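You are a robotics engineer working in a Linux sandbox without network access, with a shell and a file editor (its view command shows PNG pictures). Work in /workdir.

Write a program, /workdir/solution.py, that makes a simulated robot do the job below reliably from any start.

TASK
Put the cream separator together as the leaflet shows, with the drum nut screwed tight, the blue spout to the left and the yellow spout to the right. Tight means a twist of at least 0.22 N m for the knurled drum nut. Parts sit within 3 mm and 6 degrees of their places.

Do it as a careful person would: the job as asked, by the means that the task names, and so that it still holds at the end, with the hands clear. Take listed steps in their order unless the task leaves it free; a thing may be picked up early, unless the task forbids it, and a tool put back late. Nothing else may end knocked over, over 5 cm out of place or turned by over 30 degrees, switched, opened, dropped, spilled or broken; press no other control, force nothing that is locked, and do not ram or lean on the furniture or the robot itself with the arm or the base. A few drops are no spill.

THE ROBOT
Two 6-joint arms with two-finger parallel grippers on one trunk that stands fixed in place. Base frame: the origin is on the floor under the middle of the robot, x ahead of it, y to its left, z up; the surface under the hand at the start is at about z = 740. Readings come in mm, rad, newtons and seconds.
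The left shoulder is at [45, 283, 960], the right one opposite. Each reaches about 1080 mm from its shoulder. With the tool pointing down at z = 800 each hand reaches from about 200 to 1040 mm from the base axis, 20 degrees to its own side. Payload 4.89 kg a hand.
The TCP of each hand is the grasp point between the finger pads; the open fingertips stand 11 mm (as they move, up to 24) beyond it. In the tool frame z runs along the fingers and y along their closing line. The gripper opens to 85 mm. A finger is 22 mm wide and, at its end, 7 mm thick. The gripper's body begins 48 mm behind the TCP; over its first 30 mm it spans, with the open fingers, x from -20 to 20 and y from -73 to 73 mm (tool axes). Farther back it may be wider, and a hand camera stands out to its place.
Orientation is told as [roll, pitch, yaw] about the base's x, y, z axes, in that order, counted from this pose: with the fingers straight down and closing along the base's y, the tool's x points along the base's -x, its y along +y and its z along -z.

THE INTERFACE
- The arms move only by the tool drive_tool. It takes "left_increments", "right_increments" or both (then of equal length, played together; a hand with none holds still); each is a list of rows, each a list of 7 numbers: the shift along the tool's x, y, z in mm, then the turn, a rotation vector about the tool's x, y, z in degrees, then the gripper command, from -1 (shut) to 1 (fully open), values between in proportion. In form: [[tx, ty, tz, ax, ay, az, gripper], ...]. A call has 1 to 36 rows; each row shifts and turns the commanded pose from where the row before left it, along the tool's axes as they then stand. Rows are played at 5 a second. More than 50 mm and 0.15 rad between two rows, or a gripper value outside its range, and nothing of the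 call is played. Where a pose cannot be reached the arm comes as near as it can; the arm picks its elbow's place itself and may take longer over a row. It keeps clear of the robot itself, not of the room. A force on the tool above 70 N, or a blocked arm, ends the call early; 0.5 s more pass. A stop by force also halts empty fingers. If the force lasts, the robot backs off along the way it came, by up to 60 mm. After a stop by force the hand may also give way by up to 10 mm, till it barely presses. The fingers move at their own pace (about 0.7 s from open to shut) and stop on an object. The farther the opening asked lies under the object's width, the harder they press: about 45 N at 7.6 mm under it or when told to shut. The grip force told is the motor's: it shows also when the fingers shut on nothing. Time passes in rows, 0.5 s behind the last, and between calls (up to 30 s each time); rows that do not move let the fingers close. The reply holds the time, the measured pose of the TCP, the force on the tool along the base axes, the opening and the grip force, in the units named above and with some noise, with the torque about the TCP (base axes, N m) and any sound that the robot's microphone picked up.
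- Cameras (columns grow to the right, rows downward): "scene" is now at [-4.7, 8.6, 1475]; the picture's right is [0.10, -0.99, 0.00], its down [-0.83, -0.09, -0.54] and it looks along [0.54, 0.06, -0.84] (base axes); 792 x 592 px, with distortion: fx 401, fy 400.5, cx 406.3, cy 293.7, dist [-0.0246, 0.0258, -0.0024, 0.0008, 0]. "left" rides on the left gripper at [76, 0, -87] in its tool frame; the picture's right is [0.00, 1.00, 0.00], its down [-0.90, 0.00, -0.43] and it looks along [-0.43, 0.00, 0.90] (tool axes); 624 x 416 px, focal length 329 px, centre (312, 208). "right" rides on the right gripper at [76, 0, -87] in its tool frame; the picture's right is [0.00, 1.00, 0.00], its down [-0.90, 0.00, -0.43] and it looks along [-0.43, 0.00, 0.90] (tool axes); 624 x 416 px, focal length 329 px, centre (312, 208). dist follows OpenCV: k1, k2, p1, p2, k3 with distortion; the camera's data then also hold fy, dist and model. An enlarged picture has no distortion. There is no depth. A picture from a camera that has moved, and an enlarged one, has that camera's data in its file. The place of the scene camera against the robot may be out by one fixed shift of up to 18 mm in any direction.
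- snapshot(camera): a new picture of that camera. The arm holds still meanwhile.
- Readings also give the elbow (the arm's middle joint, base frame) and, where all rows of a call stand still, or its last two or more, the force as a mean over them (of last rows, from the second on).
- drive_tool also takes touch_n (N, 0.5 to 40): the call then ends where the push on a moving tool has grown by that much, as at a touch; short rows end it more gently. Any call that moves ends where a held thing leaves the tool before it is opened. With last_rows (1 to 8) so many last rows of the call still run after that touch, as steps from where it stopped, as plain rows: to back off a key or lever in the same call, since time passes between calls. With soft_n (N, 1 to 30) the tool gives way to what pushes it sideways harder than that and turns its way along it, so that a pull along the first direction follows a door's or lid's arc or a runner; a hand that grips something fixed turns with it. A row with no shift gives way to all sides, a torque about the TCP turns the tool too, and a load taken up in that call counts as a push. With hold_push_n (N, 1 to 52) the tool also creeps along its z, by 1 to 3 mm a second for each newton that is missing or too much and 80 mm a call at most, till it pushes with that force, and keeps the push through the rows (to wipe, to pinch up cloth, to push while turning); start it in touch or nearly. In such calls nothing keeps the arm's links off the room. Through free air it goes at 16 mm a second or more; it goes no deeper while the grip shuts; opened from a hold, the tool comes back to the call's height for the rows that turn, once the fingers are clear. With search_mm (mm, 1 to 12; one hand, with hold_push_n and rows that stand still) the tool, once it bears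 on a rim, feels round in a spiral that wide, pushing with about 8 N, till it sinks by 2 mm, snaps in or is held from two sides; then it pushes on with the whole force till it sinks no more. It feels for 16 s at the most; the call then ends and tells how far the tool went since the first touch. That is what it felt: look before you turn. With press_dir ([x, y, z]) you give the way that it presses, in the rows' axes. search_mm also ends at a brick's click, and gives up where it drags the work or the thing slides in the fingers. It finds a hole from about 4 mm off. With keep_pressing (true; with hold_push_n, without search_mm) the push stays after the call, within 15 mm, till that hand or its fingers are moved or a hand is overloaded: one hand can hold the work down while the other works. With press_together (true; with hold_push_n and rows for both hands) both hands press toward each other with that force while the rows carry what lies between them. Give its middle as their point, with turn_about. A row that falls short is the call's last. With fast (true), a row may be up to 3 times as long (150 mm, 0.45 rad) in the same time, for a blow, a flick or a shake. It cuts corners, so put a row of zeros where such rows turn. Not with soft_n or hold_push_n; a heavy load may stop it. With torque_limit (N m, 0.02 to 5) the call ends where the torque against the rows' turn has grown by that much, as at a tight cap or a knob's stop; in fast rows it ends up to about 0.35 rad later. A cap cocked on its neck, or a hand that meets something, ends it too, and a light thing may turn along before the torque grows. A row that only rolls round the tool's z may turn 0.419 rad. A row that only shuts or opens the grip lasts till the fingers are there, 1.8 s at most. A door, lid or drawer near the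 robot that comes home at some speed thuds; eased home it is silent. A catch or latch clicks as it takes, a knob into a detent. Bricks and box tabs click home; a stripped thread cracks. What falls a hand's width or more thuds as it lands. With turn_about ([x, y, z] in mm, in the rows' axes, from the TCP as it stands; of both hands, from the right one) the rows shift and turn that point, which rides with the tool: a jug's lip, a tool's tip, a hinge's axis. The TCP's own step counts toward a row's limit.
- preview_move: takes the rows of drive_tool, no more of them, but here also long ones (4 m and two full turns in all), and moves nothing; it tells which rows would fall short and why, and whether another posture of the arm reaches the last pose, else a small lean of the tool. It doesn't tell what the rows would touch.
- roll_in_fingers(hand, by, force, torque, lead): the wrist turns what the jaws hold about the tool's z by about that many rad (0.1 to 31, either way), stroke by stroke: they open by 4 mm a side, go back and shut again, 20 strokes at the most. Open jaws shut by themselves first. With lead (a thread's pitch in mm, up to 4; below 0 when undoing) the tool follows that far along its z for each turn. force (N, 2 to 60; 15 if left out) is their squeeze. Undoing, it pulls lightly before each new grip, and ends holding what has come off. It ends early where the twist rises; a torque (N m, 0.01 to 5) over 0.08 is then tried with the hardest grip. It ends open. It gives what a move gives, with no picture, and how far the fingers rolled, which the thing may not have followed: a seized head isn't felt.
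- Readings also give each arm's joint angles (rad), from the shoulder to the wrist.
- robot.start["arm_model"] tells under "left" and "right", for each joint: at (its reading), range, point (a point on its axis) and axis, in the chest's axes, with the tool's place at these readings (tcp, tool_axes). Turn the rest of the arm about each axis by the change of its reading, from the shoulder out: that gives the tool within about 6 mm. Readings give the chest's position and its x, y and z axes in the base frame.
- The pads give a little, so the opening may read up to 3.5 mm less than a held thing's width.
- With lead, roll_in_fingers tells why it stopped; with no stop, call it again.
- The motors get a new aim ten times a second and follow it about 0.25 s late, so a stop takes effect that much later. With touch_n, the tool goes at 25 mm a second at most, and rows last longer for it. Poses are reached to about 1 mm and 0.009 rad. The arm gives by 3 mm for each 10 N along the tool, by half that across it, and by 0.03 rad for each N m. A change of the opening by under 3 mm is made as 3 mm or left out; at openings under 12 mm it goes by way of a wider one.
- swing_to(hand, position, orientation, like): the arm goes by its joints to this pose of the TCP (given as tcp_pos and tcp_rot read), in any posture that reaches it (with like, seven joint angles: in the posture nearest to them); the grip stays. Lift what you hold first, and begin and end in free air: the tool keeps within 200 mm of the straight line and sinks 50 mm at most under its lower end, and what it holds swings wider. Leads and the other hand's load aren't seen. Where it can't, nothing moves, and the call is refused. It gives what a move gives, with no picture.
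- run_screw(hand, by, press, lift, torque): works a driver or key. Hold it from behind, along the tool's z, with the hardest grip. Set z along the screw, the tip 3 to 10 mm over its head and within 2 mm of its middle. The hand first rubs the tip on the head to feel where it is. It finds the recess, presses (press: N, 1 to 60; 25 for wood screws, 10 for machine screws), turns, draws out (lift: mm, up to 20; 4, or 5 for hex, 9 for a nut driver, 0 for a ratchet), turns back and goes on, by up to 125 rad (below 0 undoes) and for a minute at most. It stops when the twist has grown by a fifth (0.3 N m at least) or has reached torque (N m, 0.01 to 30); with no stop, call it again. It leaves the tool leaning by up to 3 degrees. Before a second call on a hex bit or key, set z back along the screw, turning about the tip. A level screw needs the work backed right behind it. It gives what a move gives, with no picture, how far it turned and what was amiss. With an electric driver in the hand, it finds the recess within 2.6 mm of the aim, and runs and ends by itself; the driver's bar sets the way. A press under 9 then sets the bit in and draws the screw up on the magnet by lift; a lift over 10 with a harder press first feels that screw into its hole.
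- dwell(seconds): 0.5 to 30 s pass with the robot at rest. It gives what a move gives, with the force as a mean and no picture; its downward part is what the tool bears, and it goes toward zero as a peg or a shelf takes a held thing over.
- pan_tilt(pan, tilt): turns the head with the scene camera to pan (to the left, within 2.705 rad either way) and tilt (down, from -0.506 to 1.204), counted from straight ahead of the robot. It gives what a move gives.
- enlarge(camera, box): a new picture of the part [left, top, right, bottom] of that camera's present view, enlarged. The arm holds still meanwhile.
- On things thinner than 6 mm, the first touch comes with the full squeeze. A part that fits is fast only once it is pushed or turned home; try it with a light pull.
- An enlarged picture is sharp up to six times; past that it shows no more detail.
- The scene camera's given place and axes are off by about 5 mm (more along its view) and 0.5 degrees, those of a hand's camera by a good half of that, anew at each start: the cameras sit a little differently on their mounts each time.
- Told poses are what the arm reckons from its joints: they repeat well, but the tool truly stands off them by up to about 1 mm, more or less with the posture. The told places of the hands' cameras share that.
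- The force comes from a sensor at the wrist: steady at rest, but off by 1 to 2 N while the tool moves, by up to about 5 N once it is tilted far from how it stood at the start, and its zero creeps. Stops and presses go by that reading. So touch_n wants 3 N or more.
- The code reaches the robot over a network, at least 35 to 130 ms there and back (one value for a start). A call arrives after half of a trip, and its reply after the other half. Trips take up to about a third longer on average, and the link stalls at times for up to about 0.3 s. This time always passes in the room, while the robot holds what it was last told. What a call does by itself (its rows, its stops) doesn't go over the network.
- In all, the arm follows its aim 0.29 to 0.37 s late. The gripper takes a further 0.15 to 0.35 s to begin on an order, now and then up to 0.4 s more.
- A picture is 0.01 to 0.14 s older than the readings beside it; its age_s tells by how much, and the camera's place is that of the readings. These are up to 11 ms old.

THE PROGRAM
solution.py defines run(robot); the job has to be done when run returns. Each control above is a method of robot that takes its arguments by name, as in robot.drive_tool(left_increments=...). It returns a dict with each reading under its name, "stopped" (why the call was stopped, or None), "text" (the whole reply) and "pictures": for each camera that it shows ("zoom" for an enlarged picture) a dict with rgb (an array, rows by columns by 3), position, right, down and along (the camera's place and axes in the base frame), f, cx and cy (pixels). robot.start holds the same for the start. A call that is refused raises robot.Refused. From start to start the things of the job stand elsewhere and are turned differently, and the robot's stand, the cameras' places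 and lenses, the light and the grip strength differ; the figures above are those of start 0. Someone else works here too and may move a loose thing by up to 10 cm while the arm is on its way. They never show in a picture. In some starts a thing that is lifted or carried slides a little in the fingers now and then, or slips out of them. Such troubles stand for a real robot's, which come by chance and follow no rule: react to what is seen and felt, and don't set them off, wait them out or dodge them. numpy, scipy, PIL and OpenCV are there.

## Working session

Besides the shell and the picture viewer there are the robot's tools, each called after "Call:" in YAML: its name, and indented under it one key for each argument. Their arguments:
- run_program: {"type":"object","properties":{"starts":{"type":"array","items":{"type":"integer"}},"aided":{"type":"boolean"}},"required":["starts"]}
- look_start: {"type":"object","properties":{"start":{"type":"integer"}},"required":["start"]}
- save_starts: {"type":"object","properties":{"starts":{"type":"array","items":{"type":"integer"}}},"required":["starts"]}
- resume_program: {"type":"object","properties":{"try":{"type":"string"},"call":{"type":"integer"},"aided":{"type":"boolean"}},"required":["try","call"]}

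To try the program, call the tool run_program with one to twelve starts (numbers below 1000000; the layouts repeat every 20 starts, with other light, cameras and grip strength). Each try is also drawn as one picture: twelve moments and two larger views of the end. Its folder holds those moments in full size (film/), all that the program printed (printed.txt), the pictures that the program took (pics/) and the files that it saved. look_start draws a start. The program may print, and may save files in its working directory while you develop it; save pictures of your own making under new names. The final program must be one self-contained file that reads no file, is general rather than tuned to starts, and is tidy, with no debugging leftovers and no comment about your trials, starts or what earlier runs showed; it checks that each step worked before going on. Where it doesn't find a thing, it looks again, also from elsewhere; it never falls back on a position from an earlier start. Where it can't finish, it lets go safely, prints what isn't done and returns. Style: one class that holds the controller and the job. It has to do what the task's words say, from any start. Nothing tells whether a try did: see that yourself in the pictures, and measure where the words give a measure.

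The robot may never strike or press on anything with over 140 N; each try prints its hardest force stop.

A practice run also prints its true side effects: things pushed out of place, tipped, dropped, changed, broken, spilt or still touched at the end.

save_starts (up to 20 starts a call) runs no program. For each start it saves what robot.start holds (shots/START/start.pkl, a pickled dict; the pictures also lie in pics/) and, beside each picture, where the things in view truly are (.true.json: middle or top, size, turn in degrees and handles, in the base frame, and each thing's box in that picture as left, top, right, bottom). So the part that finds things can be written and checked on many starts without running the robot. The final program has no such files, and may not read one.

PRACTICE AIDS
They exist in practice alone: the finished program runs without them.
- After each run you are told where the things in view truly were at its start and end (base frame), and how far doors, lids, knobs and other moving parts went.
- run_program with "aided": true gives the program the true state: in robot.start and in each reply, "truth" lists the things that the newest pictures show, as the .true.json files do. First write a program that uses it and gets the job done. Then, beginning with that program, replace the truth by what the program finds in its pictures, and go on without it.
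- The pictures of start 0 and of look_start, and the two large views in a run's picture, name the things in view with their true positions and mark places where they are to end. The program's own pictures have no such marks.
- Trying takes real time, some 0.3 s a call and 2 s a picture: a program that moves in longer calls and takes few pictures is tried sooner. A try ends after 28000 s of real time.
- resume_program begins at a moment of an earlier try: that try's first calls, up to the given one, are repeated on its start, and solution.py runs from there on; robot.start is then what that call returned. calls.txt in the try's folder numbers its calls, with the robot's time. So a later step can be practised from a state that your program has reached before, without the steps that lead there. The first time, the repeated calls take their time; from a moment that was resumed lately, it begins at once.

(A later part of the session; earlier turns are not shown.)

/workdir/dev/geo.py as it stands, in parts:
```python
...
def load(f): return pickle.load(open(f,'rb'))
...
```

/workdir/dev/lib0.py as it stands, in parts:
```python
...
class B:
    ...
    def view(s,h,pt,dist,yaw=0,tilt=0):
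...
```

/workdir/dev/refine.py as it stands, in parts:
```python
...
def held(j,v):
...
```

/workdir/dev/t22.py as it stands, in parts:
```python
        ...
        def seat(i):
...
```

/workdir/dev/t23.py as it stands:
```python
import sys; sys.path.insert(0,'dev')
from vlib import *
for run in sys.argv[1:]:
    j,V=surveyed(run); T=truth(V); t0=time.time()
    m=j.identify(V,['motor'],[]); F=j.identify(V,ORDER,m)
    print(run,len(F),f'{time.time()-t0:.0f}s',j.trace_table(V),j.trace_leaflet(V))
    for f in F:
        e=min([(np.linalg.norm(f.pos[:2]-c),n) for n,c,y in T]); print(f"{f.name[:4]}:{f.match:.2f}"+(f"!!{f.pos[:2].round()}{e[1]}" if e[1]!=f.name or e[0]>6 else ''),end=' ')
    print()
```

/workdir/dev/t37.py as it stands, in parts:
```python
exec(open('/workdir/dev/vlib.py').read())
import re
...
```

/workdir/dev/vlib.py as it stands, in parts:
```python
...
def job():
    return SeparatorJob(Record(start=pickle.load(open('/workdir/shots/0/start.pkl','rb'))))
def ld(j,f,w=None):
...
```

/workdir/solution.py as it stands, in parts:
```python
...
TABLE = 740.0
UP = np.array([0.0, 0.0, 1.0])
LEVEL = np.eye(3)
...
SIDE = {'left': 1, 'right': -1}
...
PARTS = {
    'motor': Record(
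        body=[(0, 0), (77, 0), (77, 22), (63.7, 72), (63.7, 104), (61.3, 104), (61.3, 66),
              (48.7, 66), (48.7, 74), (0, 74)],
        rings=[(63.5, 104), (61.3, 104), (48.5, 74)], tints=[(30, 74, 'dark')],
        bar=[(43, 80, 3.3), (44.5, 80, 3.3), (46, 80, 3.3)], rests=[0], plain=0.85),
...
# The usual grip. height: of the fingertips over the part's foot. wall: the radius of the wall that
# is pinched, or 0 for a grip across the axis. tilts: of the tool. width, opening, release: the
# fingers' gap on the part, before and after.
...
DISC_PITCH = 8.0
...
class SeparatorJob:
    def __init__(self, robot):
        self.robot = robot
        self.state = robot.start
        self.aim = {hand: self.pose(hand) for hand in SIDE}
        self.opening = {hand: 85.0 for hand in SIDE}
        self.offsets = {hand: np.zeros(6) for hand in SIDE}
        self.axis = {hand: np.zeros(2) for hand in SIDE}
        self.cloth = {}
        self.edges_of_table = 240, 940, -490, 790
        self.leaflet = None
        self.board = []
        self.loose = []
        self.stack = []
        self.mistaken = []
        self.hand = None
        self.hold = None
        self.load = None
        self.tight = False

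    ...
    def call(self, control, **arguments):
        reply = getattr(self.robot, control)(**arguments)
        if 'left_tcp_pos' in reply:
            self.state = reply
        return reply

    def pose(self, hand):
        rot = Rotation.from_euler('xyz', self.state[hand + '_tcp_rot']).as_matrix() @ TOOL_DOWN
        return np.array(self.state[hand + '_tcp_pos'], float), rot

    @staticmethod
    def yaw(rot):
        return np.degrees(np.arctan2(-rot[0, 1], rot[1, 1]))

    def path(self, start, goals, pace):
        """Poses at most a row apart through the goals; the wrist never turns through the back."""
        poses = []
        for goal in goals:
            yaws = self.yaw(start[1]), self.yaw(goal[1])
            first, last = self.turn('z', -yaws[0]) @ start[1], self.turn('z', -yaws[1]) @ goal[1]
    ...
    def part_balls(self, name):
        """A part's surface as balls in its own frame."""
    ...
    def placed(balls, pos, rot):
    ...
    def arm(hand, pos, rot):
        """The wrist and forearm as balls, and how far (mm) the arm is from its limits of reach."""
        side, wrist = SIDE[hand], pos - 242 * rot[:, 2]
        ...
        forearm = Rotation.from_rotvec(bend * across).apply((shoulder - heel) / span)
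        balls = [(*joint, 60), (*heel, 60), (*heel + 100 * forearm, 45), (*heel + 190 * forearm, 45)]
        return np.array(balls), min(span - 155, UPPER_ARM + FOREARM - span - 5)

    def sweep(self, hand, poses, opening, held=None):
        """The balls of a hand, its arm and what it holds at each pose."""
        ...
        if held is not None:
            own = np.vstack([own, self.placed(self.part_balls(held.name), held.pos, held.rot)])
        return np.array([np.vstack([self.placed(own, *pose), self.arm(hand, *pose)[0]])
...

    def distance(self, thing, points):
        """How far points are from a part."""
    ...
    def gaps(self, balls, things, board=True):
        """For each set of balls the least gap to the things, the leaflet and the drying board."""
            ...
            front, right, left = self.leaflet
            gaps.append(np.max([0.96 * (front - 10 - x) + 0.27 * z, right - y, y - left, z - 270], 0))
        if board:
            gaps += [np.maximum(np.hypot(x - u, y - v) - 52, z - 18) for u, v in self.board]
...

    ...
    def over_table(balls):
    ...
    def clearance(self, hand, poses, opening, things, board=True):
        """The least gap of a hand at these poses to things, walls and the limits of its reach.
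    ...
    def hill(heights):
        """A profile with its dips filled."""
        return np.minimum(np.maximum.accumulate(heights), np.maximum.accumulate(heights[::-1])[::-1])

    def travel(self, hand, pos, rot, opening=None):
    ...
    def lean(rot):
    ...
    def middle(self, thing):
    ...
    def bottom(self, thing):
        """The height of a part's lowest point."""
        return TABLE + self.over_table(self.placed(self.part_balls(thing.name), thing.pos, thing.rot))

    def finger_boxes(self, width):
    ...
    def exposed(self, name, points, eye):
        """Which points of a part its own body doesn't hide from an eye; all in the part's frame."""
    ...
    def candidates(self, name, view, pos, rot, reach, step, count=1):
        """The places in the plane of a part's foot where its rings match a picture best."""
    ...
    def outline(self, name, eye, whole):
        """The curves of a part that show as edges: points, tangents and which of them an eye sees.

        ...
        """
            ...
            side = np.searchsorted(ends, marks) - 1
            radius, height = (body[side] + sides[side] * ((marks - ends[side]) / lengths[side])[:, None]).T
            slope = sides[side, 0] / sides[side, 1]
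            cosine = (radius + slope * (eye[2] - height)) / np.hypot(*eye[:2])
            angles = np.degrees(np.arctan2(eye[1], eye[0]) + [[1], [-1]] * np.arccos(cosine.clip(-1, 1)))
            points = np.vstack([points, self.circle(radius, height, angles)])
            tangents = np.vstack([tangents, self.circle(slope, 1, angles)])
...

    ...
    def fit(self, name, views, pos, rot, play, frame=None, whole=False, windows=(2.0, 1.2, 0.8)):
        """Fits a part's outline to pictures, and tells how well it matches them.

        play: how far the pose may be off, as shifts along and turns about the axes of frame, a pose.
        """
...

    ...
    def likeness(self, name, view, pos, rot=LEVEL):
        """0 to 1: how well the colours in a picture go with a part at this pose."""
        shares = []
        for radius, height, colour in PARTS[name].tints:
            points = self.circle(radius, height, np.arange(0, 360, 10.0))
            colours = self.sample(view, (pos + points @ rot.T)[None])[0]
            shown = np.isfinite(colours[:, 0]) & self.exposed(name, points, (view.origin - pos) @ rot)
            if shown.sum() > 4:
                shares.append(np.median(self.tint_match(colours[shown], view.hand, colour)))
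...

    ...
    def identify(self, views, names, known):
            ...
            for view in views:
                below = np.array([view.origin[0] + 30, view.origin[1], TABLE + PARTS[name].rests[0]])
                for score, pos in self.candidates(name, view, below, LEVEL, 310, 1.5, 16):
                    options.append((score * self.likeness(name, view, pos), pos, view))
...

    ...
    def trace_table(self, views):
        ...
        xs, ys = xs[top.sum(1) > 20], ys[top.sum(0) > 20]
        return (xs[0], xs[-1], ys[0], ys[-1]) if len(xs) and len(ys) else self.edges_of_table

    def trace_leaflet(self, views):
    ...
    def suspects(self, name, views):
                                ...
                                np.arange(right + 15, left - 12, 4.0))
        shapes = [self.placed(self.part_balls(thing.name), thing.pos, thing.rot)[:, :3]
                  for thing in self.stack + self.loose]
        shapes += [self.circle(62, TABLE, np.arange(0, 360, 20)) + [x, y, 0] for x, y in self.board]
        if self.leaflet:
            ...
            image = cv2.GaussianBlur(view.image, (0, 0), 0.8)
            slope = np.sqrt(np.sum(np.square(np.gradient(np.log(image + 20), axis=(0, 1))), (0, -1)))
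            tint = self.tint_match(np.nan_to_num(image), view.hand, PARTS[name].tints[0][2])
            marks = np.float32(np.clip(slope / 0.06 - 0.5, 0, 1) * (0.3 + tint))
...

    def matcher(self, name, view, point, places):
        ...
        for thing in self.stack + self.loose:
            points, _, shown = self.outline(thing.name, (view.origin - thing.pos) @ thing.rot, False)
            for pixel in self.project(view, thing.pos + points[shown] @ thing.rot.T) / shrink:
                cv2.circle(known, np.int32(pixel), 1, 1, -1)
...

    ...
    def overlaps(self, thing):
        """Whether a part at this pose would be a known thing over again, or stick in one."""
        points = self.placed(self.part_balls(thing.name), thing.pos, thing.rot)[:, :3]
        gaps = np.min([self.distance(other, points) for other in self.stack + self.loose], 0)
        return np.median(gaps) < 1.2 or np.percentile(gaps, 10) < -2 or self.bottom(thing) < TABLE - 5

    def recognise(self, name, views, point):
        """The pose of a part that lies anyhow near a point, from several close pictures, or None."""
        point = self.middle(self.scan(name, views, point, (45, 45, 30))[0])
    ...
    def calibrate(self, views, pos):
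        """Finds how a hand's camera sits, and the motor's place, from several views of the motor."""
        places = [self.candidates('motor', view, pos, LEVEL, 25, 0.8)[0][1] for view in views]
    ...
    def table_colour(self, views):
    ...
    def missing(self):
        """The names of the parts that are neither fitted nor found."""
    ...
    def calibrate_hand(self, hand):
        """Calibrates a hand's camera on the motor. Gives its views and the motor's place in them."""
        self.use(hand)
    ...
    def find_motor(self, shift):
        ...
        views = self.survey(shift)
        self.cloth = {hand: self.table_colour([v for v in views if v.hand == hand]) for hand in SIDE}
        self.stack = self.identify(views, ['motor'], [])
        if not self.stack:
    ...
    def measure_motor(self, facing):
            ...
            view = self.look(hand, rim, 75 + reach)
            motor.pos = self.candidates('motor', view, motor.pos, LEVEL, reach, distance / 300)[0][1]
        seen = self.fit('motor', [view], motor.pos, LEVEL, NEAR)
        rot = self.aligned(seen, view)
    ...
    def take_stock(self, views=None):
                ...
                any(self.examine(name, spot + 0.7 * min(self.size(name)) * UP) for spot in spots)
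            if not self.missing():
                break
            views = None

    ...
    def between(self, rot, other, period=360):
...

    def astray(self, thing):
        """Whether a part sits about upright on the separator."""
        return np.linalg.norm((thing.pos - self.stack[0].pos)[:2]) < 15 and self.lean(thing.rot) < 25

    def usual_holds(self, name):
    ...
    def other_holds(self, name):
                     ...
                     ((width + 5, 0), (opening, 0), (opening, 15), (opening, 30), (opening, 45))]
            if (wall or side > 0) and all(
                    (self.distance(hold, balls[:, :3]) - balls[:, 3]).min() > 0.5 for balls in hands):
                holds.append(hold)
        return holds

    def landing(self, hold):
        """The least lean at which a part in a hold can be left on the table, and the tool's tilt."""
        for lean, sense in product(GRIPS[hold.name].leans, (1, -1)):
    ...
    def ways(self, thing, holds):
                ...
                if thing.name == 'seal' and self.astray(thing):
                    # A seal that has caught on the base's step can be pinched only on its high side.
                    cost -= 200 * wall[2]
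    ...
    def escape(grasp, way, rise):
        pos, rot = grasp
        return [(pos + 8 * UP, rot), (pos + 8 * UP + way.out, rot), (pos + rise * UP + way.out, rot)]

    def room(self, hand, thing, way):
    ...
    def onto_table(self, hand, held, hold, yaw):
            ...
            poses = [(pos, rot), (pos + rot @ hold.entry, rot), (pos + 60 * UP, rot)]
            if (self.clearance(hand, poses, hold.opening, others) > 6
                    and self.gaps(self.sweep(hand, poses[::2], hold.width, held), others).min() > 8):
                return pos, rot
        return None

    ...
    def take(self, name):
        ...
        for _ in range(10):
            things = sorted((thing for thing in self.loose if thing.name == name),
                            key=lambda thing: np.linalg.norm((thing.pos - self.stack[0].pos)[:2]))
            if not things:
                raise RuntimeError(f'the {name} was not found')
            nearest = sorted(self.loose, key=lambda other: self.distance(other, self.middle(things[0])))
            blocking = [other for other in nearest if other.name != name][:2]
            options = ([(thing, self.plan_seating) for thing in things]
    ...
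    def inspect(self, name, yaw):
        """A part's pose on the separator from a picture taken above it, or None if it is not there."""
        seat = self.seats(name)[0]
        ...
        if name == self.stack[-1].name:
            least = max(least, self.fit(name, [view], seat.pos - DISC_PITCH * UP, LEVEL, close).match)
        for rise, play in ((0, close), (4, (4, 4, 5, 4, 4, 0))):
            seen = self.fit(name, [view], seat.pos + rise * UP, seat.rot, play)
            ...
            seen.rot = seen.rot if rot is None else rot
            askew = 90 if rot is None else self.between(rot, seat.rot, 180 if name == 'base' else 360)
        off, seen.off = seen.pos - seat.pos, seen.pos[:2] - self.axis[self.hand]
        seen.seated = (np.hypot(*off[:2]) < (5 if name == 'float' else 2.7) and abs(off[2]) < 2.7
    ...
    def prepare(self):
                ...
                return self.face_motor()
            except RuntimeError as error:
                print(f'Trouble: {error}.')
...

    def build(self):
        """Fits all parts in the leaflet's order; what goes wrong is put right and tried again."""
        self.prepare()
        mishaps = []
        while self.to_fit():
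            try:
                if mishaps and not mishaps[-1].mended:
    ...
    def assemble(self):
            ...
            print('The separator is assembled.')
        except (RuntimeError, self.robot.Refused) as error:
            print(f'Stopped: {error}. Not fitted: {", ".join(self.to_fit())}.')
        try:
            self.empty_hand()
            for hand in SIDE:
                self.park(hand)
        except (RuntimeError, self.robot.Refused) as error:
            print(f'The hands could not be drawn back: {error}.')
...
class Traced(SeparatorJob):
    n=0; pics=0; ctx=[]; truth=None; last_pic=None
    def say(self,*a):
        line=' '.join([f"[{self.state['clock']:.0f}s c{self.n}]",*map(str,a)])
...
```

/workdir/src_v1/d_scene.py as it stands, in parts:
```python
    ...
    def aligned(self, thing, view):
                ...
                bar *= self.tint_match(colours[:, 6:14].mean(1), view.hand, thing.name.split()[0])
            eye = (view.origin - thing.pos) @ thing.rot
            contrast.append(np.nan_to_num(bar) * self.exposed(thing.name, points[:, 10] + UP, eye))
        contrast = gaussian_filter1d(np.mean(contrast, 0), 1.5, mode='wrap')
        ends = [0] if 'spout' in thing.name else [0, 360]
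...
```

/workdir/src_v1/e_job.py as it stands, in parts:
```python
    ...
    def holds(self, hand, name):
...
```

View /workdir/start0/pics/000_scene.png

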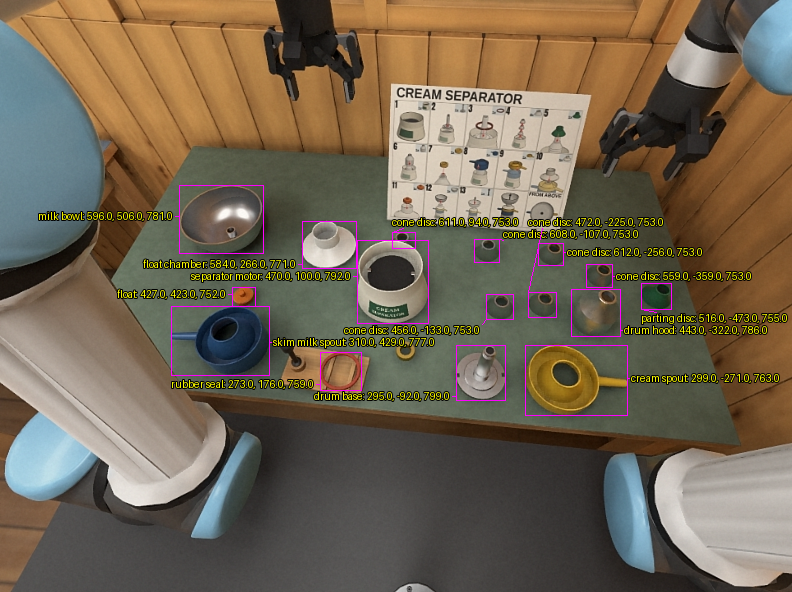

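```bash
cd /workdir; cp -r src src_v2; python3 - <<'E'
import sys; sys.path.insert(0,'dev'); from ed import *
sub(B,"self.edges_of_table = 240, 940, -490, 790","self.edges_of_table = None")
sub(B,"""        reply = getattr(self.robot, control)(**arguments)
""","""        try:
            reply = getattr(self.robot, control)(**arguments)
        except self.robot.Refused as error:
            raise RuntimeError(f'{control} was refused ({error})') from error
""")
sub(B,"""        balls = [(*joint, 60), (*heel, 60), (*heel + 100 * forearm, 45), (*heel + 190 * forearm, 45)]
""","""        balls = [(*joint, 60), (*heel, 60)] + [(*heel + up * forearm, 45) for up in (100, 190)]
""")
sub(B,"""            gaps.append(np.max([0.96 * (front - 10 - x) + 0.27 * z, right - y, y - left, z - 270], 0))
""","""            face = 0.96 * (front - 10 - x) + 0.27 * z
            gaps.append(np.max([face, right - y, y - left, z - 270], 0))
""")
sub(B,"""        return np.minimum(np.maximum.accumulate(heights), np.maximum.accumulate(heights[::-1])[::-1])
""","""        highest = np.maximum.accumulate
        return np.minimum(highest(heights), highest(heights[::-1])[::-1])
""")
sub(C,"""        return TABLE + self.over_table(self.placed(self.part_balls(thing.name), thing.pos, thing.rot))
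""","""        return TABLE + self.over_table(self.surface(thing))
""")
sub(B,"""    @staticmethod
    def arm(hand""","""    def surface(self, thing):
        return self.placed(self.part_balls(thing.name), thing.pos, thing.rot)

    @staticmethod
    def arm(hand""")
sub(B,"own = np.vstack([own, self.placed(self.part_balls(held.name), held.pos, held.rot)])","own = np.vstack([own, self.surface(held)])")
sub(C,"""            radius, height = (body[side] + sides[side] * ((marks - ends[side]) / lengths[side])[:, None]).T
""","""            share = (marks - ends[side]) / lengths[side]
            radius, height = (body[side] + sides[side] * share[:, None]).T
""")
sub(C,"""            angles = np.degrees(np.arctan2(eye[1], eye[0]) + [[1], [-1]] * np.arccos(cosine.clip(-1, 1)))
""","""            flank = np.arccos(cosine.clip(-1, 1))
            angles = np.degrees(np.arctan2(eye[1], eye[0]) + [[1], [-1]] * flank)
""")
sub(C,"play: how far the pose may be off, as shifts along and turns about the axes of frame, a pose.","play: how far the pose may be off, as shifts and turns in frame, which is a pose too.")
sub(D,"""            shown = np.isfinite(colours[:, 0]) & self.exposed(name, points, (view.origin - pos) @ rot)
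""","""            shown = np.isfinite(colours[:, 0]) & self.exposed(name, points, eye)
""")
sub(D,"""        shares = []
        for radius, height, colour in PARTS[name].tints:""","""        eye, shares = (view.origin - pos) @ rot, []
        for radius, height, colour in PARTS[name].tints:""")
sub(D,"""                below = np.array([view.origin[0] + 30, view.origin[1], TABLE + PARTS[name].rests[0]])
""","""                below = np.r_[view.origin[:2] + [30, 0], TABLE + PARTS[name].rests[0]]
""")
sub(D,"""        return (xs[0], xs[-1], ys[0], ys[-1]) if len(xs) and len(ys) else self.edges_of_table
""","""        if len(xs) < 80 or len(ys) < 160:
            raise RuntimeError('the table was not found')
        return xs[0], xs[-1], ys[0], ys[-1]
""")
sub(D,"""        shapes = [self.placed(self.part_balls(thing.name), thing.pos, thing.rot)[:, :3]
                  for thing in self.stack + self.loose]
""","""        shapes = [self.surface(thing)[:, :3] for thing in self.stack + self.loose]
""")
sub(D,"""            slope = np.sqrt(np.sum(np.square(np.gradient(np.log(image + 20), axis=(0, 1))), (0, -1)))
""","""            slopes = np.gradient(np.log(image + 20), axis=(0, 1))
            slope = np.sqrt(np.square(slopes).sum((0, -1)))
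""")
sub(D,"""            points, _, shown = self.outline(thing.name, (view.origin - thing.pos) @ thing.rot, False)
""","""            eye = (view.origin - thing.pos) @ thing.rot
            points, _, shown = self.outline(thing.name, eye, False)
""")
sub(D,"""        points = self.placed(self.part_balls(thing.name), thing.pos, thing.rot)[:, :3]
""","""        points = self.surface(thing)[:, :3]
""")
sub(D,"""        return np.median(gaps) < 1.2 or np.percentile(gaps, 10) < -2 or self.bottom(thing) < TABLE - 5
""","""        sunk = self.bottom(thing) < TABLE - 5
        return sunk or np.median(gaps) < 1.2 or np.percentile(gaps, 10) < -2
""")
sub(D,'"""The pose of a part that lies anyhow near a point, from several close pictures, or None."""','"""The pose of a part that lies anyhow near a point, from close pictures, or None."""')
sub(D,'''"""Finds how a hand's camera sits, and the motor's place, from several views of the motor."""''','''"""Finds how a hand's camera sits, and the motor's place, from views of the motor."""''')
sub(E,'''"""Calibrates a hand's camera on the motor. Gives its views and the motor's place in them."""''','''"""Calibrates a hand's camera on the motor. Gives the views and the motor's place."""''')
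sub(E,"""        self.cloth = {hand: self.table_colour([v for v in views if v.hand == hand]) for hand in SIDE}
""","""        for hand in SIDE:
            self.cloth[hand] = self.table_colour([view for view in views if view.hand == hand])
""")
sub(E,"""            motor.pos = self.candidates('motor', view, motor.pos, LEVEL, reach, distance / 300)[0][1]
""","""            places = self.candidates('motor', view, motor.pos, LEVEL, reach, distance / 300)
            motor.pos = places[0][1]
""")
sub(E,"""            if not self.missing():
                break
""","""            if self.leaflet and not self.missing():
                break
""")
sub(F,'''"""Whether a part sits about upright on the separator."""
        return np.linalg.norm((thing.pos - self.stack[0].pos)[:2]) < 15 and self.lean(thing.rot) < 25
''','''"""Whether a part sits about upright on the separator."""
        return self.off_axis(thing) < 15 and self.lean(thing.rot) < 25
''')
sub(F,'''    def astray(self, thing):''','''    def off_axis(self, thing):
        return np.linalg.norm((thing.pos - self.stack[0].pos)[:2])

    def astray(self, thing):''')
sub(F,"""            if (wall or side > 0) and all(
                    (self.distance(hold, balls[:, :3]) - balls[:, 3]).min() > 0.5 for balls in hands):
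                holds.append(hold)
""","""            gaps = ((self.distance(hold, balls[:, :3]) - balls[:, 3]).min() for balls in hands)
            if (wall or side > 0) and all(gap > 0.5 for gap in gaps):
                holds.append(hold)
""")
sub(F,'''"""The least lean at which a part in a hold can be left on the table, and the tool's tilt."""''','''"""The least lean at which a hold can leave its part on the table, and the tool's tilt."""''')
sub(F,"# A seal that has caught on the base's step can be pinched only on its high side.","# A seal that lies askew on the base's step can be pinched only on its high side.".replace("can be pinched only","is pinched"))
sub(F,"""        return [(pos + 8 * UP, rot), (pos + 8 * UP + way.out, rot), (pos + rise * UP + way.out, rot)]
""","""        return [(pos + step, rot) for step in (8 * UP, 8 * UP + way.out, rise * UP + way.out)]
""")
sub(F,"""            if (self.clearance(hand, poses, hold.opening, others) > 6
                    and self.gaps(self.sweep(hand, poses[::2], hold.width, held), others).min() > 8):
                return pos, rot
""","""            loaded = self.sweep(hand, poses[::2], hold.width, held)
            if (self.clearance(hand, poses, hold.opening, others) > 6
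                    and self.gaps(loaded, others).min() > 8):
                return pos, rot
""")
sub(G,"""            things = sorted((thing for thing in self.loose if thing.name == name),
                            key=lambda thing: np.linalg.norm((thing.pos - self.stack[0].pos)[:2]))
""","""            things = sorted((t for t in self.loose if t.name == name), key=self.off_axis)
""")
sub(G,"""            nearest = sorted(self.loose, key=lambda other: self.distance(other, self.middle(things[0])))
""","""            middle = self.middle(things[0])
            nearest = sorted(self.loose, key=lambda other: self.distance(other, middle))
""")
sub(G,'''"""A part's pose on the separator from a picture taken above it, or None if it is not there."""''','''"""A part's pose on the separator, from a picture taken above it, or None."""''')
sub(G,"""            least = max(least, self.fit(name, [view], seat.pos - DISC_PITCH * UP, LEVEL, close).match)
""","""            below = self.fit(name, [view], seat.pos - DISC_PITCH * UP, LEVEL, close)
            least = max(least, below.match)
""")
sub(G,"""            askew = 90 if rot is None else self.between(rot, seat.rot, 180 if name == 'base' else 360)
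""","""            period = 180 if name == 'base' else 360
            askew = 90 if rot is None else self.between(rot, seat.rot, period)
""")
sub(G,"""        except (RuntimeError, self.robot.Refused) as error:
            print(f'Stopped""","""        except Exception as error:
            print(f'Stopped""")
sub(G,"except (RuntimeError, self.robot.Refused) as error:","except RuntimeError as error:")
sub(T,"""    def say(self""","""    def build(self):
        try: SeparatorJob.build(self)
        except Exception as e:
            if not isinstance(e,RuntimeError): _tb.print_exc(file=__import__('sys').stdout)
            raise
    def say(self""")
sub('/workdir/dev/vlib.py',"    return SeparatorJob(Record(start=pickle.load(open('/workdir/shots/0/start.pkl','rb'))))","    j=SeparatorJob(Record(start=pickle.load(open('/workdir/shots/0/start.pkl','rb')))); j.edges_of_table=240,940,-490,790; return j")
E
awk 'length>100{print FILENAME": "FNR": "length}' src/*.py; dev/build.sh dev; python3 -m pyflakes solution.py 2>&1 | head; python3 dev/t23.py 028_start17 | cut -c1-300
```

```text
1793 solution.py
python3.13: No module named pyflakes
028_start17 17 16s (np.float64(260.0), np.float64(975.0), np.float64(-495.0), np.float64(795.0)) (np.float64(730.0), np.float64(-333.0), np.float64(103.0))
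seal:1.42 disc:1.35 yell:1.34 disc:1.32 hood:1.32 disc:1.32 disc:1.32 cham:1.31 disc:1.30 blue:1.29 disc:1.27 floa:1.21 bowl:1.18 base:1.16 nut:1.09!![313.  37.]seal part:1.04 stop:0.71!![350. 243.]seal 
```

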